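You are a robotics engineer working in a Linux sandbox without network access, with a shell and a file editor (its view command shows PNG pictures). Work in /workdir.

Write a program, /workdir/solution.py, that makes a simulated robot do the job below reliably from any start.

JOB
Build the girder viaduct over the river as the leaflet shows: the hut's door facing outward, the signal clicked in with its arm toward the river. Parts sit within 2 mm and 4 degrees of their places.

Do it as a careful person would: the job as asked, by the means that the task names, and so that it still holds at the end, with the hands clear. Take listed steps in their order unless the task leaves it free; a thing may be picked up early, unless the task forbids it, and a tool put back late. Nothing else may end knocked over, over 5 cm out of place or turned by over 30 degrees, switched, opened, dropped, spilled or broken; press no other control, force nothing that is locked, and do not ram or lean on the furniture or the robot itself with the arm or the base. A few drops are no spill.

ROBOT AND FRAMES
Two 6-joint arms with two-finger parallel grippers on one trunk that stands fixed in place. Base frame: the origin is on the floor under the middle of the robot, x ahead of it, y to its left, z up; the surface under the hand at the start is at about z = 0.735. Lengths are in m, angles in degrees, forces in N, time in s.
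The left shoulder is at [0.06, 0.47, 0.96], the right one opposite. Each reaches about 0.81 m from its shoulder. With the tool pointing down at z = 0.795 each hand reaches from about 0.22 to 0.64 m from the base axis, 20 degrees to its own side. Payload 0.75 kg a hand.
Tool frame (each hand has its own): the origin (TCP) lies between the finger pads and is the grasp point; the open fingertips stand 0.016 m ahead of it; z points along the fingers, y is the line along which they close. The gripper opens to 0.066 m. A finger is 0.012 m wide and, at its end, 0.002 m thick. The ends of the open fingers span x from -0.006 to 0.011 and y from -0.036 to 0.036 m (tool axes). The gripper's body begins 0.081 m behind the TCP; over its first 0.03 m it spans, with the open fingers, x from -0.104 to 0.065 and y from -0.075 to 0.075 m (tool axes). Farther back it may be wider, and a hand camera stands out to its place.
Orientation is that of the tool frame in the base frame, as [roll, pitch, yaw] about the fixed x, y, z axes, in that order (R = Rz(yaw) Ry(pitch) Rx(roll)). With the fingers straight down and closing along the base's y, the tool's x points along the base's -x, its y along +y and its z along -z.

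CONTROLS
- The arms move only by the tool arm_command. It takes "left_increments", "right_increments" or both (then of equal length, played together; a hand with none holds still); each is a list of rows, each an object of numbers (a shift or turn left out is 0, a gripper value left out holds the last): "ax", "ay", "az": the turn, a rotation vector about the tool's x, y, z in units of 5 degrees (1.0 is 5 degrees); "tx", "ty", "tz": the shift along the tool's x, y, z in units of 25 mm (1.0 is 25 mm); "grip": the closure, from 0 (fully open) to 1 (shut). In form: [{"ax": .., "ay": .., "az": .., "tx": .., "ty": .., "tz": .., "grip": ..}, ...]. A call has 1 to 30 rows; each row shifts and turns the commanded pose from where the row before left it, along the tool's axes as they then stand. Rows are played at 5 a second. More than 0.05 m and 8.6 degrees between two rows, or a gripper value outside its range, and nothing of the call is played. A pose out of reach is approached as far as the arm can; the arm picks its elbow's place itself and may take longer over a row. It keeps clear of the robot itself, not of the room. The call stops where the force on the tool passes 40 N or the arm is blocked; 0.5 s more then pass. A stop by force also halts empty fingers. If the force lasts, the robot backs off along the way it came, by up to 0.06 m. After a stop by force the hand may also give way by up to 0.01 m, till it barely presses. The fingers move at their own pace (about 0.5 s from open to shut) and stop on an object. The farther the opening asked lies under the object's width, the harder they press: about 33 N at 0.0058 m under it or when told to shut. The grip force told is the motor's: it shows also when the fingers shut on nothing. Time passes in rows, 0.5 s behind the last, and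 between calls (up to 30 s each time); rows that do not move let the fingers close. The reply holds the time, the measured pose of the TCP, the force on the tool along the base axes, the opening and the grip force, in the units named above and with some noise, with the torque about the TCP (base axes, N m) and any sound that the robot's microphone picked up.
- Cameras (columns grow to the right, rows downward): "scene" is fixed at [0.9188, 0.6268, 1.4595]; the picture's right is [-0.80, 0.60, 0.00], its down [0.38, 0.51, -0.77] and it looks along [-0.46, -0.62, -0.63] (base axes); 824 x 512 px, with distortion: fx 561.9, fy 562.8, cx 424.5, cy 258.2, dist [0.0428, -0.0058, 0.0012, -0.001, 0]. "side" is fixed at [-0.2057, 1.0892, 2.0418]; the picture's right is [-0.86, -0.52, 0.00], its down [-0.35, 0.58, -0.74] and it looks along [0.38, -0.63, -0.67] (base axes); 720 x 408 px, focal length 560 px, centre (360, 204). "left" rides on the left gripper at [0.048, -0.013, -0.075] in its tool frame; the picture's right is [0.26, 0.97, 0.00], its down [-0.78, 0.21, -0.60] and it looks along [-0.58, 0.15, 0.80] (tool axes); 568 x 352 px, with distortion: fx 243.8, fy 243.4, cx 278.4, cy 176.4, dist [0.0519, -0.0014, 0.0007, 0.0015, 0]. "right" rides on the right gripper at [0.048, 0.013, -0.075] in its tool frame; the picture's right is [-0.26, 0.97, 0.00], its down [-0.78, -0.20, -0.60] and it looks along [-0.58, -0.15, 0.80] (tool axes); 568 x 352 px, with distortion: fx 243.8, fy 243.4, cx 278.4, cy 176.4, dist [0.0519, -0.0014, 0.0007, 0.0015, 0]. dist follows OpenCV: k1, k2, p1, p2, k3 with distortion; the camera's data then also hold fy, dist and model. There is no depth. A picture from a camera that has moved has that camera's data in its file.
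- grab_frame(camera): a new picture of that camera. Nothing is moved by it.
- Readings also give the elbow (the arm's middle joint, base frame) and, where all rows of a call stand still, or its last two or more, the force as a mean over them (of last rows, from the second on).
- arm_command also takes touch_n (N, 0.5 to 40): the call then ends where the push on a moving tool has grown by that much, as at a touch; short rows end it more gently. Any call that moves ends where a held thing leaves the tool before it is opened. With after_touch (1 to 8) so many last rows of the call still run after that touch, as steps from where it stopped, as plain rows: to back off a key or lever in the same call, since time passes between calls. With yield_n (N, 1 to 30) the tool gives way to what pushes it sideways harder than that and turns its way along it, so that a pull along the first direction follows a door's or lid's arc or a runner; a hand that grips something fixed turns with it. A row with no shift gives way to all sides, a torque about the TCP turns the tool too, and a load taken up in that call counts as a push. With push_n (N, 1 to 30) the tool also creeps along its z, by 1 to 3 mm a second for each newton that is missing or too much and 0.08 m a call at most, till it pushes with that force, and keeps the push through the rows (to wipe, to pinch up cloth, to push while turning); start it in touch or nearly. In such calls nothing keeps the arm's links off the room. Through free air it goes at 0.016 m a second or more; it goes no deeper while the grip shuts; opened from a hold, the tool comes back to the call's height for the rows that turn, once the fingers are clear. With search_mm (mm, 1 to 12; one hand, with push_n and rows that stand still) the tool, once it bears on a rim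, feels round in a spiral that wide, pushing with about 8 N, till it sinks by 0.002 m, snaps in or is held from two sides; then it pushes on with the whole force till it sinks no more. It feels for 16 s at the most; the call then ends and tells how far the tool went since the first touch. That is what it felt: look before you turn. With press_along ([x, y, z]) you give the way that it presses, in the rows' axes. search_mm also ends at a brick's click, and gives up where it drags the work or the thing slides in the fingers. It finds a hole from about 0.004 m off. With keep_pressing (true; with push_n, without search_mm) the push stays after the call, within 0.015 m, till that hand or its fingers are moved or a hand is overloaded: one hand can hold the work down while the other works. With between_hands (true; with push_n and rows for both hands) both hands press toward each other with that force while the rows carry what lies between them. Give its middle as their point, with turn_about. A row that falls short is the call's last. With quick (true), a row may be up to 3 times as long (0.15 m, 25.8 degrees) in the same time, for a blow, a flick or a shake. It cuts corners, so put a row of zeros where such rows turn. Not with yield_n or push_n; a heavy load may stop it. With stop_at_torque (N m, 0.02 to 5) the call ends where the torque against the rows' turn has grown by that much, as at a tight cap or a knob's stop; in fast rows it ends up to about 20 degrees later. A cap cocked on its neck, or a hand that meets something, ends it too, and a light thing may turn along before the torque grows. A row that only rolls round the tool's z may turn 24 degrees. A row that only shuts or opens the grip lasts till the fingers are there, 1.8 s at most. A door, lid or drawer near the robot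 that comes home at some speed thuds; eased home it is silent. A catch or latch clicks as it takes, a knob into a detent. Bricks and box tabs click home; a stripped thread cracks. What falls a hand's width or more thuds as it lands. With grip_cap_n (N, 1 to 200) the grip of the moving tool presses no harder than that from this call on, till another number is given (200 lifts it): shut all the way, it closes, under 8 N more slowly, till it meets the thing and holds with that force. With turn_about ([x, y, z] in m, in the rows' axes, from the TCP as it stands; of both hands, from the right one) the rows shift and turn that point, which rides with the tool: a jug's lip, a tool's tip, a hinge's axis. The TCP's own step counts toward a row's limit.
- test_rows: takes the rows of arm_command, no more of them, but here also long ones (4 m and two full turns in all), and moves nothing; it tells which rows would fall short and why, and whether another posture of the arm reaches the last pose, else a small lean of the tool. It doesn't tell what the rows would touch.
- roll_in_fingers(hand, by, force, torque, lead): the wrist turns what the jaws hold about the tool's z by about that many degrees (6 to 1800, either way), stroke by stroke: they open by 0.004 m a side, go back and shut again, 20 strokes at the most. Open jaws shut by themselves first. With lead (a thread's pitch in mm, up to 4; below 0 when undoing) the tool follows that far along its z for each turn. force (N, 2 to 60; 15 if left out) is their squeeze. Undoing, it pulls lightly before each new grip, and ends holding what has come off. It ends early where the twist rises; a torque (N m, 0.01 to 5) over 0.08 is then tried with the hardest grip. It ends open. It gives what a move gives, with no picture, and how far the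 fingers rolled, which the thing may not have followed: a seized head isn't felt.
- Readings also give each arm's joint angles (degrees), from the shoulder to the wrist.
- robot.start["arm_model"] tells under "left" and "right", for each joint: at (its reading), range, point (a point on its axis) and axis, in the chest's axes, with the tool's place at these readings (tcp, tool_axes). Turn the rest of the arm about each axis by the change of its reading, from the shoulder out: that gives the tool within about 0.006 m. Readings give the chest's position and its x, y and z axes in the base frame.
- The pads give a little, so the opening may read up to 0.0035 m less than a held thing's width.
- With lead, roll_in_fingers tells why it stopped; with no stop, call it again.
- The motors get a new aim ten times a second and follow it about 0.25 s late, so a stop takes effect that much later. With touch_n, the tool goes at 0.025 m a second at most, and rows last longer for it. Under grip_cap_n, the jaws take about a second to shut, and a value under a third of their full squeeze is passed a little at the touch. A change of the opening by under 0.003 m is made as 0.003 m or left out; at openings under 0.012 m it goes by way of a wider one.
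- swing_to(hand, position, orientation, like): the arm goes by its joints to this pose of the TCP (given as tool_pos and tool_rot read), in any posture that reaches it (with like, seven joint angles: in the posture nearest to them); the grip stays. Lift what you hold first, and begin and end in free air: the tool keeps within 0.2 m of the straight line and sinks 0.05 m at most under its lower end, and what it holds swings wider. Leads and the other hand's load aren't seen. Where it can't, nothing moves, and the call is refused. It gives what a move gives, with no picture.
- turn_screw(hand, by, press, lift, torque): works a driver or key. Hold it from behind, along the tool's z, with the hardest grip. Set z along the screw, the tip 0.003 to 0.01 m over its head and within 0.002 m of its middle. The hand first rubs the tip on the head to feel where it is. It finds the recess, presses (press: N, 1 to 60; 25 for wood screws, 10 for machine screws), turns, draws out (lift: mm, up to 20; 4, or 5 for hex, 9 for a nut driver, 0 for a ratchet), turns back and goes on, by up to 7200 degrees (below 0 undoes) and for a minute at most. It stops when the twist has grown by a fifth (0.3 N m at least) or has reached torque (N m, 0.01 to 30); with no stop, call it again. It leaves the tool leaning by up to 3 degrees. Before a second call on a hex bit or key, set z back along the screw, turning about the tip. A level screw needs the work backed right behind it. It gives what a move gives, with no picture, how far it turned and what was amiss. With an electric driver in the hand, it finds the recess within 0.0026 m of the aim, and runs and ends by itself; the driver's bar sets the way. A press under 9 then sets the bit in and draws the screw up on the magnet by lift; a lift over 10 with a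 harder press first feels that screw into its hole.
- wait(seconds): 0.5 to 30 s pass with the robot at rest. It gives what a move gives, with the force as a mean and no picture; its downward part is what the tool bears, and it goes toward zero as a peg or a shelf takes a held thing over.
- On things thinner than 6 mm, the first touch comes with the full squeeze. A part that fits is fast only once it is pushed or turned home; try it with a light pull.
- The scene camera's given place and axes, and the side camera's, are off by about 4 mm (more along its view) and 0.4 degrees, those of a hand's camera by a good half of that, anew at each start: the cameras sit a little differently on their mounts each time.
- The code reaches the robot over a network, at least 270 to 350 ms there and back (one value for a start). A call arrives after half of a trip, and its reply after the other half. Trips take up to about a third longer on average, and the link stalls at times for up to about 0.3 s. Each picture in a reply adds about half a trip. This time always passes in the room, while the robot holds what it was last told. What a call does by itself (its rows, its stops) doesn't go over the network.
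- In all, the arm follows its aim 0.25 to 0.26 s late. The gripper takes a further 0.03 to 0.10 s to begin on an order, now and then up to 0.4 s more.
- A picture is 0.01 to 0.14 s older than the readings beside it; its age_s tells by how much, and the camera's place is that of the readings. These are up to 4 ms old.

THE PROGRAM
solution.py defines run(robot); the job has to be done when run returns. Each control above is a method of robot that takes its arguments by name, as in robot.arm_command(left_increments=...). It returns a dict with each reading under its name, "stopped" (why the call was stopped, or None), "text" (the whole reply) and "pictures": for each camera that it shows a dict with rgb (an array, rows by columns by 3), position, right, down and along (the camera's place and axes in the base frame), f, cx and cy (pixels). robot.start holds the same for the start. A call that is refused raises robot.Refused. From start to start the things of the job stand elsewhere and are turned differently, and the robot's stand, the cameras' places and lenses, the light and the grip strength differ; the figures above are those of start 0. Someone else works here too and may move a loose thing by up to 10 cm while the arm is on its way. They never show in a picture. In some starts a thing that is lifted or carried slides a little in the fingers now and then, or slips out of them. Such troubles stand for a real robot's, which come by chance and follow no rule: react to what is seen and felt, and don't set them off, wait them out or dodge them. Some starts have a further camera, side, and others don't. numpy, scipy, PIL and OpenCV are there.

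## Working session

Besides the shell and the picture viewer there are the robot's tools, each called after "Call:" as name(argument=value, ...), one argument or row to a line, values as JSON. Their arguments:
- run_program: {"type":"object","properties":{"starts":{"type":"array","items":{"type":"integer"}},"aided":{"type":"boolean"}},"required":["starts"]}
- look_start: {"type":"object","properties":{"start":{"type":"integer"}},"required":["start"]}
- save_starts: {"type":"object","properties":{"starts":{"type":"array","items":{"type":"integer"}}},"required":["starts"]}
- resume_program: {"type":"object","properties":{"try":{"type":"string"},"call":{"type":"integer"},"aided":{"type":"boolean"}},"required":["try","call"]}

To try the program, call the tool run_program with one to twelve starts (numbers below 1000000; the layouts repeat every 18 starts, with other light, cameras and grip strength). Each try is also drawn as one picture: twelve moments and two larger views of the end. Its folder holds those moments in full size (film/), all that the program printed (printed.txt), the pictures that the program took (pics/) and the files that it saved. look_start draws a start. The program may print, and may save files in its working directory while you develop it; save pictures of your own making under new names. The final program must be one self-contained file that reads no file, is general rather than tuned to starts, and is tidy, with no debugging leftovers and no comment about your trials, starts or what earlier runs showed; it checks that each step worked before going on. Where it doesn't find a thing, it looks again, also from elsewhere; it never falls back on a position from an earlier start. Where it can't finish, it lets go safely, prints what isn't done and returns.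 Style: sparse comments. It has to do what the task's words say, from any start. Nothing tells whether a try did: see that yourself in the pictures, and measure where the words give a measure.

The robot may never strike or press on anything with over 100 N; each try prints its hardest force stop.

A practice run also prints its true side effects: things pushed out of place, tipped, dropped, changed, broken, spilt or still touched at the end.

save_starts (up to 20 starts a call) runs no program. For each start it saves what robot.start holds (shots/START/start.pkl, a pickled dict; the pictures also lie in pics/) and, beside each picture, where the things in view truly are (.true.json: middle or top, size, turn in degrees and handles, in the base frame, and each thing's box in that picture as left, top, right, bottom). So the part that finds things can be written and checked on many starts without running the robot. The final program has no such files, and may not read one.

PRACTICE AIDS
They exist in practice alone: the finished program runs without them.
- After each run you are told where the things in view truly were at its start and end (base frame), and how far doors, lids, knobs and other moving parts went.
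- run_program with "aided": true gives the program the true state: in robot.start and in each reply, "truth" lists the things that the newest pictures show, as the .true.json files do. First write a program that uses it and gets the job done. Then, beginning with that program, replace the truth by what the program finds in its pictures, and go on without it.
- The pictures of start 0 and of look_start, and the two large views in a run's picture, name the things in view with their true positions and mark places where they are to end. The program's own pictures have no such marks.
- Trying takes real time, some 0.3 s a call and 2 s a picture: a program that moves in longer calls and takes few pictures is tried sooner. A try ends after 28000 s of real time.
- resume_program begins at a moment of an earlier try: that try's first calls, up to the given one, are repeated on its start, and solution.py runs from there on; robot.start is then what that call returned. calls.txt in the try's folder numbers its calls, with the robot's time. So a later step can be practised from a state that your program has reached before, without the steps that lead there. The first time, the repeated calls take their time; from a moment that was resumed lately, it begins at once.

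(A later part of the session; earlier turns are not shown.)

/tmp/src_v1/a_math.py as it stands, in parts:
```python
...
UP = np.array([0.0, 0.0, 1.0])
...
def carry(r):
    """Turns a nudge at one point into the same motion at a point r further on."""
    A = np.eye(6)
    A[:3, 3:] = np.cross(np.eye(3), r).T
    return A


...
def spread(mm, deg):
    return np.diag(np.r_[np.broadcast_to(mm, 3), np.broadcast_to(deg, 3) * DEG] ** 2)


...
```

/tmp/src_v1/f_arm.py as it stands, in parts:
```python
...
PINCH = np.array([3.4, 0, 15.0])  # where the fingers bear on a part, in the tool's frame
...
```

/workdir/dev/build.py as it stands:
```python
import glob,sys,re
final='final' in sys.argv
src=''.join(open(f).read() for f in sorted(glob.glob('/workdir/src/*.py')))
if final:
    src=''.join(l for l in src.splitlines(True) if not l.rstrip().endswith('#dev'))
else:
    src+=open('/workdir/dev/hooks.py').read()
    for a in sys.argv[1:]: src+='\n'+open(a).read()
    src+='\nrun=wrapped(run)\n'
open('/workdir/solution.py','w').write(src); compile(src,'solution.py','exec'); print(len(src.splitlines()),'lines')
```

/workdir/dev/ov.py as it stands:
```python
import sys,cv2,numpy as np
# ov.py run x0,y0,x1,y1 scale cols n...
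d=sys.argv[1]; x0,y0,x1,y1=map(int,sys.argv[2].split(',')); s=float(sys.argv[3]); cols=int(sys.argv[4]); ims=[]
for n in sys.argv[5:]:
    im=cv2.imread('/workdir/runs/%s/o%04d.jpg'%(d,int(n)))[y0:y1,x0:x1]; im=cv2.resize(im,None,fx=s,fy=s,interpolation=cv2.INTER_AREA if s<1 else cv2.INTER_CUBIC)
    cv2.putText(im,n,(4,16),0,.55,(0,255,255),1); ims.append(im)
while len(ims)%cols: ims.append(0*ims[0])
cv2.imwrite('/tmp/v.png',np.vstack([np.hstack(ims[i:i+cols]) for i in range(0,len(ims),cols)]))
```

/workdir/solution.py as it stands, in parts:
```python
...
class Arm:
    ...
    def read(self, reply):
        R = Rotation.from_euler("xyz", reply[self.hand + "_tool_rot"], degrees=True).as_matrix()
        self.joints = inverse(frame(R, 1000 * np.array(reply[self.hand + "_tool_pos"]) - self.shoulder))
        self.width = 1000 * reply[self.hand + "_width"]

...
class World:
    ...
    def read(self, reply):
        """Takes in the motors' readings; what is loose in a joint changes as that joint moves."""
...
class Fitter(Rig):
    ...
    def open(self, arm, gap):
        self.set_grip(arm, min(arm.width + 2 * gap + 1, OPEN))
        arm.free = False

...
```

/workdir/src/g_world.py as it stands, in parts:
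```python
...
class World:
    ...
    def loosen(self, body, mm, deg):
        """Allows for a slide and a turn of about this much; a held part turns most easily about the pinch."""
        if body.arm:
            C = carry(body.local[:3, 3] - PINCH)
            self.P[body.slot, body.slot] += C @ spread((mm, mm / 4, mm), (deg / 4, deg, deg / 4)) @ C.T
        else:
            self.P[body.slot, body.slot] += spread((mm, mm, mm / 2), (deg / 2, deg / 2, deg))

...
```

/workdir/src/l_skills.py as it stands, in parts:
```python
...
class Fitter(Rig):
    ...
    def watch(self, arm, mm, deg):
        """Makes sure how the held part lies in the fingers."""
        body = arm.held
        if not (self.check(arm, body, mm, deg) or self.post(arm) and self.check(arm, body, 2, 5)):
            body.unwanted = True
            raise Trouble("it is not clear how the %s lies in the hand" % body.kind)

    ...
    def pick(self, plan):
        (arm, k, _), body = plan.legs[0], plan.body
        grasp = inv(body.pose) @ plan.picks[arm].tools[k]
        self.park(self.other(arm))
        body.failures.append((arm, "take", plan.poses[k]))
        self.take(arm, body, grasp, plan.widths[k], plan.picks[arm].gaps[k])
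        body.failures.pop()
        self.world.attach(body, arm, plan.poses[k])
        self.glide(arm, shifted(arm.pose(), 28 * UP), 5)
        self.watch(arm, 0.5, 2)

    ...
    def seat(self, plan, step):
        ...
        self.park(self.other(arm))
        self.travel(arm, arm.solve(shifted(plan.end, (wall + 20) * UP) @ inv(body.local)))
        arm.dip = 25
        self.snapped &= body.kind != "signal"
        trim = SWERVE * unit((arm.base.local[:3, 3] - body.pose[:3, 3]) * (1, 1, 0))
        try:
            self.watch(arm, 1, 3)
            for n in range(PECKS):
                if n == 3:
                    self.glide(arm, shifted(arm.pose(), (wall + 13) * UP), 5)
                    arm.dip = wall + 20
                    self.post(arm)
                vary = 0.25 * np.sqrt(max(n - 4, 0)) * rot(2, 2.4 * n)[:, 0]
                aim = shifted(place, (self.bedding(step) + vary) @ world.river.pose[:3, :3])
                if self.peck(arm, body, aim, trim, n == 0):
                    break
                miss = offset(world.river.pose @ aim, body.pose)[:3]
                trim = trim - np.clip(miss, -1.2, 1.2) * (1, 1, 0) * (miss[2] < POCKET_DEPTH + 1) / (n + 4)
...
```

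```bash
cd /workdir && grep "PLAN \[1[12]\]\|IN short deck\|PLAN \[2\]" runs/024_start29/log.txt | cut -c1-200; grep -n "watch(" src/*.py
```

```text
 113   297  772 PLAN [2] abutment  r w52 c[-6, 0, 56] > l w52 c[-8, 0, 30] > lean 0 tilt 60 lee 11 gap 7 cost 18.6
 127   341  824 PLAN [2] abutment  r w51 c[-6, 0, 55] > l w52 c[-8, 0, 30] > lean 0 tilt 60 lee 11 gap 7 cost 16.9
 147   392  871 PLAN [2] abutment  l w51 c[-8, 0, 31] > lean 0 tilt 61 lee 10 gap 7 cost 3.1
 329   666 1173 PLAN [2] abutment  l w51 c[-8, 0, 31] > lean 0 tilt 61 lee 11 gap 7 cost 10.0
 510   943 1554 PLAN [2] abutment  l w51 c[-8, 0, 31] > lean 0 tilt 61 lee 11 gap 7 cost 17.1
 690  1212 1885 PLAN [2] abutment aside l w51 c[-8, 0, 31] > lean 0 tilt 29 lee 6 gap 7 cost 23.1
 700  1236 1908 PLAN [2] abutment  l w52 c[-6, 0, 56] > lean 0 tilt 60 lee 14 gap 7 cost 6.0
 712  1263 1929 PLAN [2] abutment  l w51 c[-3, 0, 56] > lean 0 tilt 60 lee 14 gap 7 cost 2.7
1245  2214 2883 PLAN [11] short deck  r w44 c[22, 0, 5] > l w44 c[0, 0, 6] > lean 0 tilt 60 lee 15 gap 7 cost 13.9
1259  2254 2912 PLAN [11] short deck  r w43 c[21, 0, 4] > l w44 c[0, 0, 6] > lean 0 tilt 60 lee 15 gap 7 cost 13.3
1282  2310 2961 PLAN [11] short deck  l w43 c[0, 0, 3] > r w44 c[33, 0, 5] > l w44 c[0, 0, 6] > lean 0 tilt 20 lee 19 gap 7 cost 24.6
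1301  2354 3002 PLAN [11] short deck  r w43 c[32, 0, 7] > l w44 c[0, 0, 6] > lean 0 tilt 20 lee 19 gap 7 cost 11.6
1318  2398 3039 PLAN [11] short deck  l w43 c[0, 0, 7] > lean 0 tilt 19 lee 19 gap 7 cost 0.1
1335  2425 3066 IN short deck after 1 trim [-0.2  0.1  0. ]
1339  2432 3079 PLAN [12] short deck  r w44 c[0, 0, 6] > l w44 c[33, 0, 6] > r w44 c[-11, 0, 6] > l w44 c[22, 0, 6] > lean 3 tilt 40 lee 5 gap 7 cost 44.2
1352  2467 3108 PLAN [12] short deck  r w43 c[0, 0, 5] > l w44 c[22, 0, 6] > r w44 c[-11, 0, 6] > l w44 c[22, 0, 6] > lean 3 tilt 40 lee 5 gap 7 cost 44.5
1371  2515 3151 PLAN [12] short deck  l w43 c[23, 0, 8] > r w44 c[0, 0, 6] > l w44 c[33, 0, 6] > lean 3 tilt 40 lee 6 gap 7 cost 31.7
1389  2562 3193 PLAN [12] short deck  r w43 c[-1, 0, 6] > l w44 c[33, 0, 6] > lean 3 tilt 40 lee 6 gap 7 cost 19.8
1407  2604 3234 PLAN [12] short deck  l w43 c[33, 0, 5] > lean 3 tilt 40 lee 6 gap 7 cost 5.1
1487  2728 3396 IN short deck after 4 trim [0.1 0.4 0. ]
src/l_skills.py:70:    def watch(self, arm, mm, deg):
src/l_skills.py:166:        self.watch(arm, 0.5, 2)
src/l_skills.py:181:        self.watch(taker, 0.5, 2)
src/l_skills.py:224:                self.watch(arm, 0.5, 2.5)
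src/l_skills.py:234:                self.watch(arm, 0.3, 2)
src/l_skills.py:244:            self.watch(arm, 0.7, 2.5)
src/l_skills.py:278:            self.watch(arm, 1, 3)
```

```bash
cd /workdir && cat > /tmp/p3.py <<'E'
import sys; sys.path.insert(0,"dev"); from ed import sub
sub("g_world.py",'''            C = carry(body.local[:3, 3] - PINCH)
            self.P[body.slot, body.slot] += C @ spread((mm, mm / 4, mm), (deg / 4, deg, deg / 4)) @ C.T
''','''            C, twist = carry(body.local[:3, 3] - PINCH), min(deg / 4, 1)
            self.P[body.slot, body.slot] += C @ spread((mm, min(mm / 4, 0.4), mm), (twist, deg, twist)) @ C.T
''')
sub("l_skills.py",'''28 * UP), 5)
        self.watch(arm, 0.5, 2)''','''28 * UP), 5)
        self.watch(arm, 0.3, 1)''')
sub("l_skills.py","            self.watch(arm, 1, 3)\n","            self.watch(arm, 0.5, 1.5)\n")
sub("l_skills.py","                if n == 3:\n","                if n == 2:\n")
E
python /tmp/p3.py; grep -n "def spread" -A6 src/a_math.py; awk '$1>=55 && $1<=135' runs/024_start34/log.txt | cut -c1-200
```

```text
85:def spread(mm, deg):
86-    return np.diag(np.r_[np.broadcast_to(mm, 3), np.broadcast_to(deg, 3) * DEG] ** 2)
87-
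88-
89-def squared(R):
90-    u, _, v = np.linalg.svd(R)
91-    return u @ v
  56   167  315 look scene 0.72 
  56   167  365 search None 0.7 missing ['abutment', 'long girder', 'signal'] [('signal', 0.67), ('long girder', 0.63)]
  56   167  376 search None 0.62 missing [] []
  56   167  379 dumped s0
  56   167  379 PLAN [0] tall pier  l w28 c[0, 0, 65] > lean 0 tilt 30 lee 14 gap 7 cost 0.6
  59   206  407 look left 0.72 tall pier 0.76 moved -1.0 -0.8 0.8 -0.7 0.8 0.2 
  64   215  416 shut 27.5 28.0 [ 0.3 -0.5  0.6] 36.0
  67   219  423 look left 0.73 tall pier 0.73 moved -0.6 1.4 0.4 -1.0 -0.7 -0.7 
  67   219  423 PLAN [0] tall pier  l w28 c[0, 0, 65] > lean 0 tilt 31 lee 13 gap 7 cost 0.3
  68   222  428 STOP left stopped in row 6 (left hand): the held thing left the tool; the commanded pose is now the measured one stopped in row 6 (left hand): the held thing left the tool; the command
  68   222  428 TROUBLE the tall pier slipped out of the left hand
  71   228  434 look left 0.74 
  74   235  441 look left 0.75 
  77   244  449 look left 0.76 
  80   253  458 look left 0.72 
  82   255  461 look scene 0.77 
  82   255  465 search [500.1 209.4 822.7] 0.7 missing [] []
  82   255  466 PLAN [0] tall pier  l w20 c[0, 11, 18] > lean 0 tilt 50 lee 12 gap 7 cost 11.0
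  85   267  476 look left 0.74 tall pier 0.78 moved 0.1 0.7 -0.9 1.1 0.6 0.3 
  90   277  485 shut 19.4 19.5 [-0.2 -0.  -1. ] 36.0
  93   281  493 look left 0.73 tall pier 0.7 moved 2.2 -0.0 -1.8 -0.1 0.4 -0.5 
  93   281  493 PLAN [0] tall pier  l w19 c[0, 7, 18] > lean 0 tilt 51 lee 12 gap 7 cost 2.9
  97   295  513 look left 0.76 tall pier 0.68 moved -0.1 -0.1 0.2 0.3 0.2 0.3 
  98   299  519    top -1.3 4.1 17.8 0.2 0.3 0.4
  99   300  521        14.5 0.5 1.0 14.7 0.1 0.1 0.4
 100   301  522        11.5 0.7 0.9 12.0 0.1 0.1 0.4
 101   302  524        8.5 0.5 1.1 9.7 0.1 0.1 0.4
 102   304  526        6 0.4 1.3 5.9 0.2 0.2 0.4
 103   305  528        2.5 0.9 0.5 2.4 0.3 0.2 0.3
 105   306  533 look left 0.68 tall pier 0.66 moved 0.3 -0.2 -0.2 0.3 0.2 0.3 
 105   306  534    proud 2.15 0.7 -0.1 2.0 0.2 0.3 -0.2
 105   306  534 IN tall pier after 1 trim [-0.1  0.1  0. ]
 109   312  543 look left 0.76 tall pier 0.72 moved 0.0 0.3 -0.2 -0.3 -0.1 -0.0 
 109   312  543    verified tall pier 1
 109   312  543    misfit 0.3 -0.0 -0.2 -0.1 0.3 -0.0
 109   312  543 dumped s1
 109   312  553 PLAN [1] low pier  l w28 c[0, 0, 49] > r w20 c[0, 11, 18] > lean 0 tilt 60 lee 23 gap 7 cost 15.0
 113   326  567 look left 0.75 low pier 0.78 moved -0.1 0.1 0.2 0.2 -0.0 0.1 
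 118   335  575 shut 27.3 28.0 [0.6 0.3 0.2] 36.0
 121   339  583 look left 0.76 low pier 0.72 moved -0.4 -0.1 -0.1 -0.0 -0.2 -0.3 
 121   339  586 PLAN [1] low pier  l w27 c[0, 0, 49] > r w20 c[0, 11, 18] > lean 0 tilt 60 lee 23 gap 7 cost 15.1
 124   349  600 look left 0.75 low pier 0.69 moved -0.0 0.1 -0.0 -0.2 -0.1 -0.2 
 128   363  619 look right 0.7 low pier 0.7 moved 0.6 -0.2 0.3 -0.0 0.0 0.2 
 134   374  633 shut 19.4 19.5 [-0.1  0.2  1. ] 49.0
```

```bash
cd /workdir && awk '$1>=583 && $1<=790' runs/024_start34/log.txt | cut -c1-220 | grep -v "look " ; python dev/ov.py 024_start34 0,0,1136,704 0.55 2 $(ls runs/024_start34/o07[3-7]*.jpg | sed 's/.*o0*//; s/.jpg//' | head -12 | awk 'NR%3==0')
```

```text
 583  1467 1751    rethought long girder None 0.42 0.76 -4.2 -1.5 -8.8 -10.8 -4.7 7.3
 583  1467 1751 TROUBLE the long girder does not sit right
 583  1467 1751 suspect tall pier 0 2
 586  1474 1757    rethought long girder None 0.39 0.74 2.0 5.6 1.8 -2.8 5.8 -4.1
 596  1504 1781    verified tall pier -2
 627  1594 1850 search [502.6  16.3 748.2] 0.7 missing ['tall pier', 'long girder'] [('long girder', 0.58), ('tall pier', 0.49)]
 627  1594 1855 search [502.6  16.3 748.2] 0.62 missing ['tall pier', 'long girder'] [('long girder', 0.58), ('tall pier', 0.52)]
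 650  1686 1915 search [502.6  16.3 748.2] 0.56 missing ['tall pier', 'long girder'] [('long girder', 0.52)]
 707  1865 2032 search None 0.7 missing ['tall pier', 'long girder'] [('long girder', 0.47)]
 707  1865 2041 search None 0.62 missing ['tall pier', 'long girder'] [('long girder', 0.48)]
 720  1928 2084 search None 0.56 missing ['tall pier'] []
 720  1928 2087 TROUBLE no tall pier was in sight
 761  2064 2172    rethought long deck None 0.3 0.64 -0.6 -2.1 -0.2 1.6 0.5 3.1
 776  2118 2212 search None 0.7 missing ['tall pier'] [('tall pier', 0.48)]
 776  2118 2219 search None 0.62 missing ['tall pier'] [('tall pier', 0.44)]
 787  2161 2250 search None 0.56 missing ['tall pier'] [('tall pier', 0.41)]
 787  2161 2253 TROUBLE no tall pier was in sight
```

View /tmp/v.png

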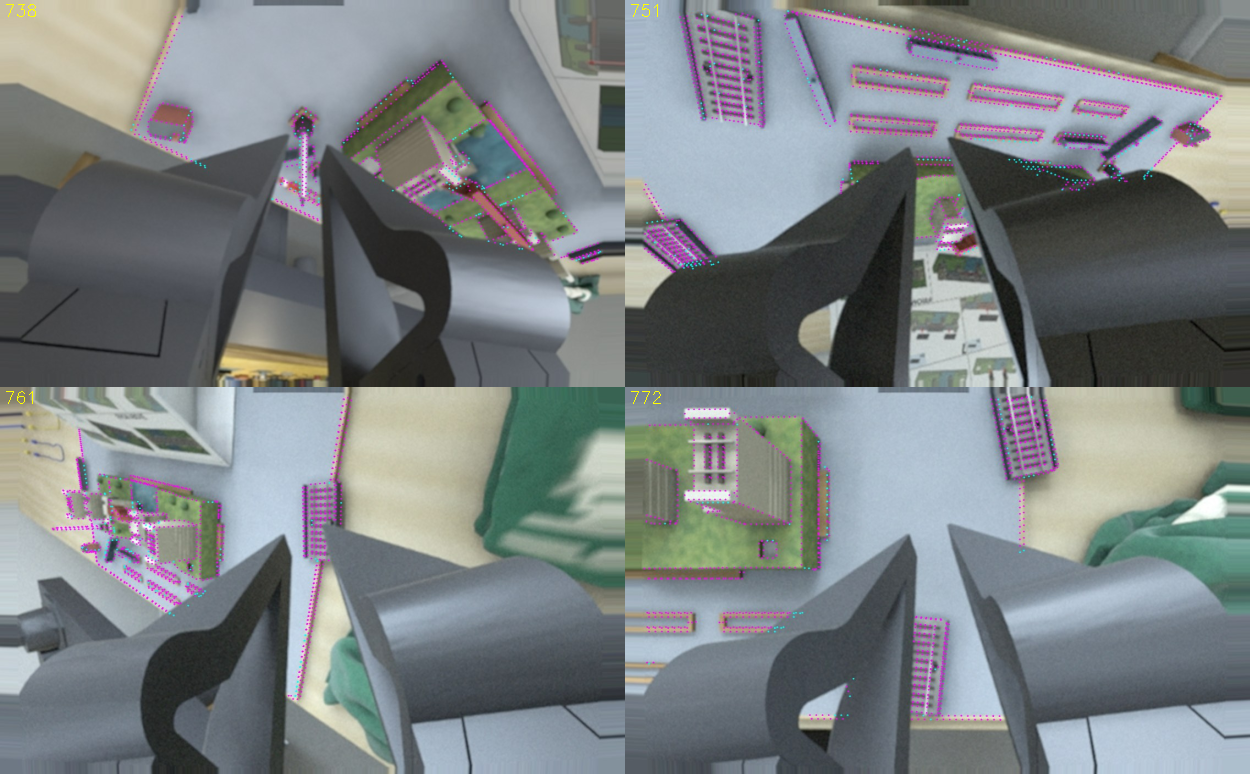

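```bash
cd /workdir && python - <<'E'
import cv2,glob
im=cv2.imread('runs/024_start34/film.png'); print(im.shape)
h,w=im.shape[:2]
cv2.imwrite('/tmp/v.png',im[int(h*0.58):])
E
```

```text
(1000, 1280, 3)
```

View /tmp/v.png

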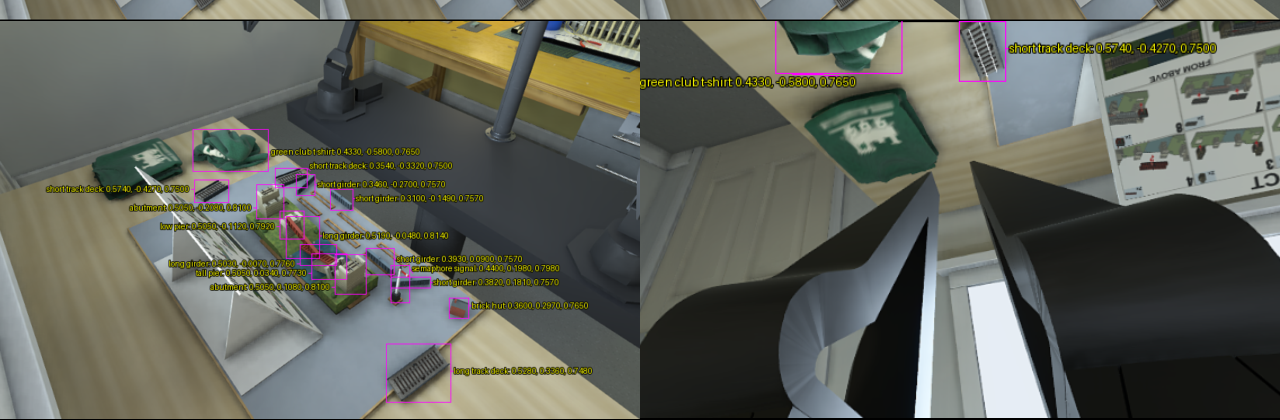

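```bash
cd /workdir && grep -h "end, MB" runs/024_start*/log.txt | cut -c1-150; free -m; python dev/build.py && python -c "import ast;ast.parse(open('solution.py').read())" && rm -rf /tmp/src_026 && cp -r src /tmp/src_026; df -h /workdir /tmp | cat; du -sh runs
```

```text
2069  3915 4448 end, MB 493 cpu 472.51 {'arm_command': 2525, 'wait': 701, 'grab_frame': 419}
 693  1514 1884 end, MB 493 cpu 161.64 {'arm_command': 1110, 'wait': 186, 'grab_frame': 119}
 806  1708 1924 end, MB 477 cpu 156.29 {'arm_command': 1274, 'wait': 216, 'grab_frame': 133}
 839  1847 2395 end, MB 486 cpu 183.03 {'arm_command': 1197, 'wait': 198, 'grab_frame': 133}
1655  3132 3793 end, MB 490 cpu 299.26 {'arm_command': 2365, 'wait': 367, 'grab_frame': 236}
 638  1326 1546 end, MB 481 cpu 142.09 {'arm_command': 1001, 'wait': 155, 'grab_frame': 102}
1233  2549 3053 end, MB 470 cpu 247.8 {'arm_command': 1719, 'wait': 360, 'grab_frame': 217}
 742  1586 1843 end, MB 540 cpu 168.85 {'arm_command': 1225, 'wait': 188, 'grab_frame': 122}
1187  3446 3149 end, MB 495 cpu 409.79 {'arm_command': 1913, 'wait': 254, 'grab_frame': 216}
1005  2131 2614 end, MB 481 cpu 203.25 {'arm_command': 1410, 'wait': 321, 'grab_frame': 186}
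               total        used        free      shared  buff/cache   available
Mem:            3984         350        3472          13         396        3634
Swap:              0           0           0
2544 lines
Filesystem      Size  Used Avail Use% Mounted on
/dev/vda        252G   12G   71G  14% /
/dev/vda        252G   12G   71G  14% /
9.4G	runs
```

Call:
run_program(
  starts=[36,37,38,40,41,42,43,45,47,48],
)

```text
start 36: the program ran to its end; ended at 3998 s after 2120 calls; force stops 0; side effects: none; picture: runs/026_start36/film.png
truly, at the start (base frame, m): tall pier middle [0.504, 0.39, 0.748], turned -85.0 degrees; low pier middle [0.608, 0.317, 0.772], turned 1.0 degrees; abutment middle [0.635, -0.29, 0.78], turned 90.0 degrees; abutment middle [0.572, -0.402, 0.78], turned 165.0 degrees; long girder middle [0.445, -0.05, 0.757], turned -90.0 degrees; short girder middle [0.402, 0.051, 0.757], turned -76.0 degrees; short girder middle [0.419, -0.155, 0.757], turned -84.0 degrees; long girder middle [0.493, -0.05, 0.757], turned -90.0 degrees; short girder middle [0.502, 0.238, 0.757], turned 71.0 degrees; short girder middle [0.721, -0.335, 0.757], turned -67.0 degrees; long track deck middle [0.442, 0.243, 0.75], turned -90.0 degrees; short track deck middle [0.472, -0.328, 0.75], turned -90.0 degrees; short track deck middle [0.444, -0.412, 0.75], turned -179.0 degrees; brick hut middle [0.726, 0.212, 0.765], turned -17.0 degrees; semaphore signal middle [0.54, 0.198, 0.798], turned -90.0 degrees; river scene middle [0.605, -0.05, 0.766], turned -90.0 degrees
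truly, at the end (base frame, m): tall pier middle [0.604, 0.012, 0.784], turned 90.0 degrees; low pier middle [0.604, -0.112, 0.792], turned -90.0 degrees; abutment middle [0.604, -0.208, 0.81], turned -90.0 degrees; abutment middle [0.605, 0.108, 0.81], turned 90.0 degrees; long girder middle [0.618, -0.05, 0.827], turned -90.0 degrees; short girder middle [0.591, 0.057, 0.827], turned -90.0 degrees; short girder middle [0.618, -0.157, 0.827], turned 90.0 degrees; long girder middle [0.59, -0.05, 0.827], turned -90.0 degrees; short girder middle [0.618, 0.057, 0.827], turned 90.0 degrees; short girder middle [0.59, -0.157, 0.827], turned 90.0 degrees; long track deck middle [0.604, -0.05, 0.84], turned -90.0 degrees; short track deck middle [0.605, 0.057, 0.84], turned -91.0 degrees; short track deck middle [0.604, -0.157, 0.84], turned 90.0 degrees; brick hut middle [0.558, 0.107, 0.795], turned -90.0 degrees; semaphore signal middle [0.557, -0.201, 0.828], turned -90.0 degrees; green club t-shirt middle [0.534, -0.58, 0.765], its own corners (two of the hem, then the upper outer ends) [[0.456, -0.559, 0.737], [0.522, -0.609, 0.74], [0.521, -0.666, 0.736], [0.478, -0.491, 0.736]], the middle of its top edge [0.632, -0.605, 0.744], 18% lying open
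Trying again: the long deck is not where it was
Trying again: the short deck does not go in
Trying again: the short deck does not go in
Trying again: the short deck does not go in
The viaduct is built.

start 37: the program ran to its end; ended at 1652 s after 727 calls; force stops 0; side effects: none; picture: runs/026_start37/film.png
truly, at the start (base frame, m): tall pier middle [0.574, 0.295, 0.78], turned -69.0 degrees; low pier middle [0.386, 0.418, 0.748], turned -87.0 degrees; abutment middle [0.535, -0.24, 0.78], turned 90.0 degrees; abutment middle [0.406, -0.392, 0.778], turned -146.0 degrees; long girder middle [0.345, 0.0, 0.757], turned -90.0 degrees; short girder middle [0.345, 0.14, 0.757], turned -90.0 degrees; short girder middle [0.309, -0.134, 0.757], turned -76.0 degrees; long girder middle [0.393, 0.0, 0.757], turned -90.0 degrees; short girder middle [0.393, 0.14, 0.757], turned -90.0 degrees; short girder middle [0.629, -0.254, 0.757], turned -29.0 degrees; long track deck middle [0.355, 0.28, 0.75], turned -90.0 degrees; short track deck middle [0.339, -0.366, 0.75], turned 92.0 degrees; short track deck middle [0.459, -0.245, 0.75], turned 101.0 degrees; brick hut middle [0.488, 0.223, 0.765], turned -18.0 degrees; semaphore signal middle [0.44, 0.248, 0.798], turned -90.0 degrees; green club t-shirt middle [0.433, -0.53, 0.765], its own corners (two of the hem, then the upper outer ends) [[0.356, -0.509, 0.737], [0.422, -0.559, 0.74], [0.421, -0.616, 0.736], [0.378, -0.441, 0.736]], the middle of its top edge [0.532, -0.555, 0.744], 18% lying open
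truly, at the end (base frame, m): tall pier middle [0.505, 0.061, 0.784], turned -90.0 degrees; low pier middle [0.505, -0.062, 0.792], turned 90.0 degrees; abutment middle [0.504, -0.159, 0.81], turned -90.0 degrees; abutment middle [0.505, 0.158, 0.81], turned 90.0 degrees; long girder middle [0.519, -0.001, 0.827], turned -90.0 degrees; short girder middle [0.491, 0.107, 0.827], turned -90.0 degrees; short girder middle [0.491, -0.108, 0.827], turned -90.0 degrees; long girder middle [0.491, 0.0, 0.827], turned -90.0 degrees; short girder middle [0.519, 0.106, 0.827], turned 90.0 degrees; short girder middle [0.518, -0.108, 0.827], turned 90.0 degrees; long track deck middle [0.505, 0.0, 0.84], turned -90.0 degrees; short track deck middle [0.505, 0.106, 0.84], turned -90.0 degrees; short track deck middle [0.504, -0.108, 0.84], turned 90.0 degrees; brick hut middle [0.458, 0.158, 0.795], turned -91.0 degrees; semaphore signal middle [0.457, -0.151, 0.828], turned -90.0 degrees; green club t-shirt middle [0.433, -0.53, 0.765], its own corners (two of the hem, then the upper outer ends) [[0.356, -0.509, 0.737], [0.422, -0.559, 0.74], [0.421, -0.616, 0.736], [0.378, -0.441, 0.736]], the middle of its top edge [0.532, -0.555, 0.744], 18% lying open
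The viaduct is built.

start 38: the program did not end by itself; ended at 1304 s after 572 calls; force stops 0; side effects: none; picture: runs/026_start38/film.png
truly, at the start (base frame, m): tall pier middle [0.621, 0.412, 0.78], turned 108.0 degrees; low pier middle [0.674, 0.322, 0.772], turned 39.0 degrees; abutment middle [0.485, -0.172, 0.78], turned 89.0 degrees; abutment middle [0.618, -0.315, 0.78], turned 33.0 degrees; long girder middle [0.395, 0.05, 0.757], turned -90.0 degrees; short girder middle [0.472, 0.163, 0.757], turned -88.0 degrees; short girder middle [0.395, -0.09, 0.757], turned -90.0 degrees; long girder middle [0.351, 0.068, 0.757], turned 81.0 degrees; short girder middle [0.398, 0.357, 0.757], turned 11.0 degrees; short girder middle [0.443, -0.09, 0.757], turned -90.0 degrees; long track deck middle [0.48, 0.42, 0.75], turned -177.0 degrees; short track deck middle [0.4, -0.225, 0.75], turned -90.0 degrees; short track deck middle [0.518, -0.299, 0.75], turned -67.0 degrees; brick hut middle [0.369, 0.234, 0.765], turned 173.0 degrees; semaphore signal middle [0.49, 0.298, 0.798], turned -90.0 degrees; green club t-shirt middle [0.483, -0.48, 0.765], its own corners (two of the hem, then the upper outer ends) [[0.406, -0.459, 0.737], [0.472, -0.509, 0.74], [0.471, -0.566, 0.736], [0.428, -0.391, 0.736]], the middle of its top edge [0.582, -0.505, 0.744], 18% lying open
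truly, at the end (base frame, m): tall pier middle [0.555, 0.112, 0.784], turned 90.0 degrees; low pier middle [0.555, -0.012, 0.792], turned 90.0 degrees; abutment middle [0.555, 0.208, 0.81], turned 90.0 degrees; abutment middle [0.555, -0.108, 0.81], turned -90.0 degrees; long girder middle [0.541, 0.05, 0.827], turned -90.0 degrees; short girder middle [0.541, 0.158, 0.827], turned 90.0 degrees; short girder middle [0.569, -0.057, 0.827], turned -90.0 degrees; long girder middle [0.569, 0.05, 0.827], turned 90.0 degrees; short girder middle [0.569, 0.158, 0.827], turned -90.0 degrees; short girder middle [0.541, -0.057, 0.827], turned -90.0 degrees; long track deck middle [0.555, 0.051, 0.84], turned -90.0 degrees; short track deck middle [0.459, -0.188, 0.75], turned -92.0 degrees; short track deck middle [0.518, -0.299, 0.75], turned -67.0 degrees; brick hut middle [0.369, 0.234, 0.765], turned 173.0 degrees; semaphore signal middle [0.49, 0.298, 0.798], turned -90.0 degrees; green club t-shirt middle [0.483, -0.48, 0.765], its own corners (two of the hem, then the upper outer ends) [[0.406, -0.459, 0.737], [0.472, -0.509, 0.74], [0.471, -0.566, 0.736], [0.428, -0.391, 0.736]], the middle of its top edge [0.582, -0.505, 0.744], 18% lying open
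Trying again: the short deck is not where it was

start 40: the program ran to its end; ended at 1511 s after 709 calls; force stops 0; side effects: none; picture: runs/026_start40/film.png
truly, at the start (base frame, m): tall pier middle [0.383, 0.276, 0.78], turned 172.0 degrees; low pier middle [0.45, 0.343, 0.772], turned 87.0 degrees; abutment middle [0.535, -0.19, 0.78], turned 90.0 degrees; abutment middle [0.613, -0.326, 0.78], turned -30.0 degrees; long girder middle [0.345, 0.05, 0.757], turned -90.0 degrees; short girder middle [0.345, 0.19, 0.757], turned -90.0 degrees; short girder middle [0.373, -0.096, 0.757], turned -86.0 degrees; long girder middle [0.422, 0.113, 0.757], turned 92.0 degrees; short girder middle [0.307, 0.162, 0.757], turned -110.0 degrees; short girder middle [0.419, -0.083, 0.757], turned -84.0 degrees; long track deck middle [0.467, 0.422, 0.75], turned -171.0 degrees; short track deck middle [0.539, -0.31, 0.75], turned 103.0 degrees; short track deck middle [0.435, -0.225, 0.75], turned -90.0 degrees; brick hut middle [0.572, 0.425, 0.765], turned -78.0 degrees; semaphore signal middle [0.44, 0.298, 0.798], turned -90.0 degrees; river scene middle [0.505, 0.05, 0.766], turned -90.0 degrees
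truly, at the end (base frame, m): tall pier middle [0.504, 0.111, 0.784], turned 90.0 degrees; low pier middle [0.504, -0.013, 0.792], turned 90.0 degrees; abutment middle [0.504, -0.109, 0.81], turned -90.0 degrees; abutment middle [0.505, 0.207, 0.81], turned 90.0 degrees; long girder middle [0.49, 0.049, 0.827], turned -90.0 degrees; short girder middle [0.518, 0.156, 0.827], turned 89.0 degrees; short girder middle [0.518, -0.057, 0.827], turned 90.0 degrees; long girder middle [0.518, 0.049, 0.827], turned 90.0 degrees; short girder middle [0.49, 0.156, 0.827], turned 90.0 degrees; short girder middle [0.49, -0.058, 0.827], turned 90.0 degrees; long track deck middle [0.504, 0.049, 0.84], turned -90.0 degrees; short track deck middle [0.505, 0.156, 0.84], turned -90.0 degrees; short track deck middle [0.504, -0.058, 0.84], turned -90.0 degrees; brick hut middle [0.458, 0.207, 0.795], turned -90.0 degrees; semaphore signal middle [0.457, -0.101, 0.828], turned -90.0 degrees; green club t-shirt middle [0.433, -0.48, 0.765], its own corners (two of the hem, then the upper outer ends) [[0.356, -0.459, 0.737], [0.422, -0.509, 0.74], [0.421, -0.566, 0.736], [0.378, -0.391, 0.736]], the middle of its top edge [0.532, -0.505, 0.744], 18% lying open
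The viaduct is built.

start 41: the program ran to its end; ended at 1605 s after 710 calls; force stops 1, the hardest at 45 N; side effects: none; picture: runs/026_start41/film.png
truly, at the start (base frame, m): tall pier middle [0.568, 0.375, 0.78], turned -89.0 degrees; low pier middle [0.56, 0.429, 0.772], turned -79.0 degrees; abutment middle [0.535, -0.19, 0.78], turned 90.0 degrees; abutment middle [0.357, -0.321, 0.78], turned -40.0 degrees; long girder middle [0.307, 0.245, 0.757], turned 89.0 degrees; short girder middle [0.481, 0.376, 0.757], turned -95.0 degrees; short girder middle [0.305, -0.106, 0.757], turned 85.0 degrees; long girder middle [0.393, 0.05, 0.757], turned -90.0 degrees; short girder middle [0.526, 0.3, 0.757], turned 87.0 degrees; short girder middle [0.419, -0.026, 0.757], turned 87.0 degrees; long track deck middle [0.351, 0.419, 0.75], turned 107.0 degrees; short track deck middle [0.387, -0.203, 0.75], turned 5.0 degrees; short track deck middle [0.579, -0.327, 0.75], turned -9.0 degrees; brick hut middle [0.599, 0.318, 0.765], turned -137.0 degrees; semaphore signal middle [0.44, 0.298, 0.798], turned -90.0 degrees; river scene middle [0.505, 0.05, 0.766], turned -90.0 degrees
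truly, at the end (base frame, m): tall pier middle [0.504, 0.112, 0.784], turned 90.0 degrees; low pier middle [0.504, -0.012, 0.792], turned -90.0 degrees; abutment middle [0.505, 0.208, 0.81], turned 90.0 degrees; abutment middle [0.504, -0.109, 0.81], turned -90.0 degrees; long girder middle [0.518, 0.05, 0.827], turned -90.0 degrees; short girder middle [0.519, 0.156, 0.827], turned -90.0 degrees; short girder middle [0.518, -0.057, 0.827], turned -90.0 degrees; long girder middle [0.49, 0.05, 0.827], turned -90.0 degrees; short girder middle [0.491, 0.156, 0.827], turned 90.0 degrees; short girder middle [0.49, -0.058, 0.827], turned 90.0 degrees; long track deck middle [0.504, 0.049, 0.84], turned 90.0 degrees; short track deck middle [0.504, -0.057, 0.84], turned -90.0 degrees; short track deck middle [0.505, 0.156, 0.84], turned 90.0 degrees; brick hut middle [0.458, 0.208, 0.795], turned -91.0 degrees; semaphore signal middle [0.457, -0.101, 0.828], turned -90.0 degrees; green club t-shirt middle [0.434, -0.48, 0.765], its own corners (two of the hem, then the upper outer ends) [[0.356, -0.459, 0.737], [0.422, -0.509, 0.74], [0.421, -0.566, 0.736], [0.378, -0.391, 0.736]], the middle of its top edge [0.532, -0.505, 0.744], 18% lying open
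Trying again: the left arm stopped: stopped in row 8 (left hand): the force on the tool passed its limit at 45 N (the readings are from after the stop); the commanded pose is now the measured one
The viaduct is built.

start 42: the program ran to its end; ended at 2276 s after 1090 calls; force stops 0; side effects: none; picture: runs/026_start42/film.png
truly, at the start (base frame, m): tall pier middle [0.504, 0.418, 0.78], turned 147.0 degrees; low pier middle [0.524, 0.516, 0.748], turned 101.0 degrees; abutment middle [0.554, -0.137, 0.78], turned -45.0 degrees; abutment middle [0.538, -0.295, 0.777], turned -165.0 degrees; long girder middle [0.345, 0.1, 0.757], turned -90.0 degrees; short girder middle [0.311, 0.238, 0.757], turned -107.0 degrees; short girder middle [0.345, -0.04, 0.757], turned -90.0 degrees; long girder middle [0.393, 0.1, 0.757], turned -90.0 degrees; short girder middle [0.392, 0.335, 0.757], turned -93.0 degrees; short girder middle [0.393, -0.04, 0.757], turned -90.0 degrees; long track deck middle [0.375, 0.473, 0.75], turned -79.0 degrees; short track deck middle [0.328, -0.16, 0.75], turned -124.0 degrees; short track deck middle [0.435, -0.175, 0.75], turned -90.0 degrees; brick hut middle [0.448, 0.457, 0.765], turned 92.0 degrees; semaphore signal middle [0.44, 0.348, 0.798], turned -90.0 degrees; river scene middle [0.505, 0.1, 0.766], turned -90.0 degrees
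truly, at the end (base frame, m): tall pier middle [0.506, 0.161, 0.784], turned 90.0 degrees; low pier middle [0.506, 0.038, 0.792], turned -90.0 degrees; abutment middle [0.506, -0.058, 0.81], turned -90.0 degrees; abutment middle [0.505, 0.258, 0.81], turned 90.0 degrees; long girder middle [0.519, 0.099, 0.827], turned 90.0 degrees; short girder middle [0.491, 0.207, 0.827], turned -90.0 degrees; short girder middle [0.519, -0.007, 0.827], turned -90.0 degrees; long girder middle [0.491, 0.099, 0.827], turned 90.0 degrees; short girder middle [0.519, 0.207, 0.827], turned 90.0 degrees; short girder middle [0.491, -0.007, 0.827], turned -90.0 degrees; long track deck middle [0.506, 0.099, 0.84], turned 90.0 degrees; short track deck middle [0.505, 0.207, 0.84], turned 90.0 degrees; short track deck middle [0.505, -0.006, 0.84], turned -90.0 degrees; brick hut middle [0.459, 0.258, 0.795], turned -90.0 degrees; semaphore signal middle [0.458, -0.051, 0.828], turned -90.0 degrees; green club t-shirt middle [0.433, -0.43, 0.765], its own corners (two of the hem, then the upper outer ends) [[0.356, -0.409, 0.737], [0.422, -0.459, 0.74], [0.421, -0.516, 0.736], [0.378, -0.341, 0.736]], the middle of its top edge [0.532, -0.455, 0.744], 18% lying open
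Trying again: the long deck does not go in
Trying again: the long deck does not go in
The viaduct is built.

start 43: the program ran to its end; ended at 1857 s after 815 calls; force stops 0; side effects: none; picture: runs/026_start43/film.png
truly, at the start (base frame, m): tall pier middle [0.591, 0.372, 0.78], turned 89.0 degrees; low pier middle [0.499, 0.374, 0.772], turned -51.0 degrees; abutment middle [0.535, -0.24, 0.78], turned 90.0 degrees; abutment middle [0.613, -0.44, 0.754], turned 102.0 degrees; long girder middle [0.345, 0.0, 0.757], turned -90.0 degrees; short girder middle [0.345, 0.14, 0.757], turned -90.0 degrees; short girder middle [0.308, -0.127, 0.757], turned -107.0 degrees; long girder middle [0.305, 0.09, 0.757], turned -76.0 degrees; short girder middle [0.393, 0.14, 0.757], turned -90.0 degrees; short girder middle [0.43, -0.225, 0.757], turned 32.0 degrees; long track deck middle [0.332, 0.311, 0.75], turned 107.0 degrees; short track deck middle [0.327, -0.345, 0.75], turned 112.0 degrees; short track deck middle [0.436, -0.355, 0.75], turned -144.0 degrees; brick hut middle [0.438, 0.353, 0.765], turned 79.0 degrees; semaphore signal middle [0.44, 0.248, 0.798], turned -90.0 degrees; river scene middle [0.505, 0.0, 0.766], turned -90.0 degrees
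truly, at the end (base frame, m): tall pier middle [0.505, 0.062, 0.784], turned 90.0 degrees; low pier middle [0.505, -0.062, 0.792], turned -90.0 degrees; abutment middle [0.505, -0.159, 0.81], turned -90.0 degrees; abutment middle [0.505, 0.158, 0.81], turned 90.0 degrees; long girder middle [0.491, 0.0, 0.827], turned -90.0 degrees; short girder middle [0.518, 0.106, 0.827], turned 90.0 degrees; short girder middle [0.491, -0.108, 0.827], turned 90.0 degrees; long girder middle [0.519, 0.0, 0.827], turned -90.0 degrees; short girder middle [0.49, 0.106, 0.827], turned 90.0 degrees; short girder middle [0.518, -0.108, 0.827], turned 90.0 degrees; long track deck middle [0.505, 0.0, 0.84], turned 90.0 degrees; short track deck middle [0.505, 0.106, 0.84], turned -91.0 degrees; short track deck middle [0.504, -0.107, 0.84], turned 90.0 degrees; brick hut middle [0.458, 0.158, 0.795], turned -90.0 degrees; semaphore signal middle [0.457, -0.151, 0.828], turned -90.0 degrees; green club t-shirt middle [0.434, -0.53, 0.765], its own corners (two of the hem, then the upper outer ends) [[0.356, -0.509, 0.737], [0.422, -0.559, 0.74], [0.421, -0.616, 0.736], [0.378, -0.441, 0.736]], the middle of its top edge [0.532, -0.555, 0.744], 18% lying open
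Trying again: the abutment slipped out of the right hand
Trying again: the abutment slipped out of the right hand
The viaduct is built.

start 45: the program ran to its end; ended at 1765 s after 797 calls; force stops 0; side effects: none; picture: runs/026_start45/film.png
truly, at the start (base frame, m): tall pier middle [0.67, 0.353, 0.78], turned -46.0 degrees; low pier middle [0.599, 0.28, 0.772], turned 5.0 degrees; abutment middle [0.585, -0.24, 0.78], turned 90.0 degrees; abutment middle [0.662, -0.314, 0.78], turned 25.0 degrees; long girder middle [0.418, 0.12, 0.757], turned 88.0 degrees; short girder middle [0.395, 0.14, 0.757], turned -90.0 degrees; short girder middle [0.367, -0.216, 0.757], turned -86.0 degrees; long girder middle [0.36, 0.092, 0.757], turned 82.0 degrees; short girder middle [0.523, 0.357, 0.757], turned -19.0 degrees; short girder middle [0.443, -0.14, 0.757], turned -90.0 degrees; long track deck middle [0.405, 0.28, 0.75], turned -90.0 degrees; short track deck middle [0.41, -0.313, 0.75], turned 16.0 degrees; short track deck middle [0.538, -0.327, 0.75], turned -160.0 degrees; brick hut middle [0.395, 0.378, 0.765], turned 108.0 degrees; semaphore signal middle [0.49, 0.248, 0.798], turned -90.0 degrees; river scene middle [0.555, 0.0, 0.766], turned -90.0 degrees
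truly, at the end (base frame, m): tall pier middle [0.555, 0.062, 0.784], turned -90.0 degrees; low pier middle [0.554, -0.062, 0.792], turned -90.0 degrees; abutment middle [0.555, 0.158, 0.81], turned 90.0 degrees; abutment middle [0.554, -0.158, 0.81], turned -90.0 degrees; long girder middle [0.568, 0.0, 0.827], turned 90.0 degrees; short girder middle [0.541, 0.106, 0.827], turned 90.0 degrees; short girder middle [0.568, -0.108, 0.827], turned 90.0 degrees; long girder middle [0.54, 0.0, 0.827], turned 90.0 degrees; short girder middle [0.569, 0.106, 0.827], turned 90.0 degrees; short girder middle [0.54, -0.107, 0.827], turned 90.0 degrees; long track deck middle [0.554, 0.0, 0.84], turned 90.0 degrees; short track deck middle [0.555, 0.106, 0.84], turned -90.0 degrees; short track deck middle [0.554, -0.107, 0.84], turned 90.0 degrees; brick hut middle [0.508, 0.158, 0.795], turned -90.0 degrees; semaphore signal middle [0.507, -0.151, 0.828], turned -90.0 degrees; green club t-shirt middle [0.484, -0.53, 0.765], its own corners (two of the hem, then the upper outer ends) [[0.406, -0.509, 0.737], [0.472, -0.559, 0.74], [0.471, -0.616, 0.736], [0.428, -0.441, 0.736]], the middle of its top edge [0.582, -0.555, 0.744], 18% lying open
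The viaduct is built.

start 47: the program ran to its end; ended at 1543 s after 688 calls; force stops 0; side effects: none; picture: runs/026_start47/film.png
truly, at the start (base frame, m): tall pier middle [0.535, 0.461, 0.78], turned 166.0 degrees; low pier middle [0.676, 0.528, 0.772], turned 149.0 degrees; abutment middle [0.717, -0.166, 0.78], turned 14.0 degrees; abutment middle [0.634, -0.093, 0.78], turned 97.0 degrees; long girder middle [0.445, 0.15, 0.757], turned -90.0 degrees; short girder middle [0.445, 0.29, 0.757], turned -90.0 degrees; short girder middle [0.41, 0.047, 0.757], turned -108.0 degrees; long girder middle [0.493, 0.15, 0.757], turned -90.0 degrees; short girder middle [0.41, 0.511, 0.757], turned -96.0 degrees; short girder middle [0.508, -0.048, 0.757], turned 73.0 degrees; long track deck middle [0.455, 0.43, 0.75], turned -90.0 degrees; short track deck middle [0.45, -0.125, 0.75], turned -90.0 degrees; short track deck middle [0.529, -0.212, 0.75], turned -84.0 degrees; brick hut middle [0.517, 0.574, 0.751], turned -80.0 degrees; semaphore signal middle [0.54, 0.398, 0.798], turned -90.0 degrees; river scene middle [0.605, 0.15, 0.766], turned -90.0 degrees
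truly, at the end (base frame, m): tall pier middle [0.605, 0.212, 0.784], turned -90.0 degrees; low pier middle [0.604, 0.088, 0.792], turned 90.0 degrees; abutment middle [0.605, 0.308, 0.81], turned 90.0 degrees; abutment middle [0.604, -0.008, 0.81], turned -90.0 degrees; long girder middle [0.618, 0.15, 0.827], turned -90.0 degrees; short girder middle [0.591, 0.257, 0.827], turned -90.0 degrees; short girder middle [0.618, 0.044, 0.827], turned -90.0 degrees; long girder middle [0.59, 0.15, 0.827], turned -90.0 degrees; short girder middle [0.619, 0.257, 0.827], turned -90.0 degrees; short girder middle [0.59, 0.043, 0.827], turned 90.0 degrees; long track deck middle [0.604, 0.15, 0.84], turned -90.0 degrees; short track deck middle [0.605, 0.257, 0.84], turned 90.0 degrees; short track deck middle [0.529, -0.212, 0.75], turned -84.0 degrees; brick hut middle [0.517, 0.574, 0.751], turned -80.0 degrees; semaphore signal middle [0.54, 0.398, 0.798], turned -90.0 degrees; green club t-shirt middle [0.533, -0.38, 0.765], its own corners (two of the hem, then the upper outer ends) [[0.456, -0.359, 0.737], [0.522, -0.409, 0.74], [0.521, -0.466, 0.736], [0.478, -0.291, 0.736]], the middle of its top edge [0.632, -0.405, 0.744], 18% lying open
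Trying again: the short deck is not where it was
Trying again: there is no way to move the short deck
Trying again: there is no way to move the short deck
Trying again: there is no way to move the short deck
Trying again: there is no way to move the short deck
Trying again: there is no way to move the short deck
Trying again: there is no way to move the short deck
Trying again: there is no way to move the short deck
Trying again: there is no way to move the short deck
Trying again: there is no way to move the short deck
Trying again: there is no way to move the short deck
Not built in: short deck, hut, signal

start 48: the program ran to its end; ended at 1334 s after 582 calls; force stops 1, the hardest at 40 N; side effects: via girder11 is still touched; picture: runs/026_start48/film.png
truly, at the start (base frame, m): tall pier middle [0.362, 0.467, 0.78], turned -170.0 degrees; low pier middle [0.365, 0.345, 0.772], turned 24.0 degrees; abutment middle [0.585, -0.14, 0.78], turned 90.0 degrees; abutment middle [0.647, -0.247, 0.78], turned -13.0 degrees; long girder middle [0.395, 0.1, 0.757], turned -90.0 degrees; short girder middle [0.438, 0.435, 0.757], turned 157.0 degrees; short girder middle [0.4, -0.116, 0.757], turned -27.0 degrees; long girder middle [0.363, 0.19, 0.757], turned -80.0 degrees; short girder middle [0.443, 0.24, 0.757], turned -90.0 degrees; short girder middle [0.368, -0.014, 0.757], turned 81.0 degrees; long track deck middle [0.58, 0.493, 0.747], turned -180.0 degrees; short track deck middle [0.384, -0.181, 0.75], turned -7.0 degrees; short track deck middle [0.423, -0.262, 0.75], turned 5.0 degrees; brick hut middle [0.671, 0.367, 0.765], turned -75.0 degrees; semaphore signal middle [0.49, 0.348, 0.798], turned -90.0 degrees; river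 scene middle [0.555, 0.1, 0.766], turned -90.0 degrees
truly, at the end (base frame, m): tall pier middle [0.555, 0.162, 0.784], turned -90.0 degrees; low pier middle [0.555, 0.038, 0.792], turned -90.0 degrees; abutment middle [0.555, -0.058, 0.81], turned -90.0 degrees; abutment middle [0.555, 0.258, 0.81], turned 90.0 degrees; long girder middle [0.569, 0.1, 0.827], turned -90.0 degrees; short girder middle [0.569, 0.208, 0.827], turned 90.0 degrees; short girder middle [0.569, -0.008, 0.827], turned 90.0 degrees; long girder middle [0.541, 0.1, 0.827], turned 90.0 degrees; short girder middle [0.541, 0.208, 0.827], turned 90.0 degrees; short girder middle [0.506, -0.025, 0.93], turned 149.0 degrees; long track deck middle [0.58, 0.493, 0.747], turned 180.0 degrees; short track deck middle [0.384, -0.181, 0.75], turned -7.0 degrees; short track deck middle [0.423, -0.262, 0.75], turned 5.0 degrees; brick hut middle [0.671, 0.367, 0.765], turned -76.0 degrees; semaphore signal middle [0.49, 0.347, 0.798], turned -90.0 degrees; river scene middle [0.555, 0.1, 0.766], turned -90.0 degrees
Trying again: the short girder has turned in the fingers
Trying again: the left arm stopped: stopped in row 6 (left hand): the force on the tool passed its limit at 40 N (the readings are from after the stop); the commanded pose is now the measured one
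Trying again: the left arm stopped: out of reach
Trying again: the left arm stopped: out of reach
Trying again: the left arm stopped: out of reach
Trying again: the left arm stopped: out of reach
Trying again: the left arm stopped: out of reach
Trying again: the left arm stopped: out of reach
Trying again: the left arm stopped: out of reach
Trying again: the left arm stopped: out of reach
While clearing up: the left arm stopped: out of reach
While clearing up: the left arm stopped: out of reach
While clearing up: the left arm stopped: out of reach
While clearing up: the left arm stopped: out of reach
While clearing up: the left arm stopped: out of reach
While clearing up: the left arm stopped: out of reach
While clearing up: the left arm stopped: out of reach
While clearing up: the left arm stopped: out of reach
While clearing up: the left arm stopped: out of reach
While clearing up: the left arm stopped: out of reach
Not built in: short girder, long deck, short deck, short deck, hut, signal
```

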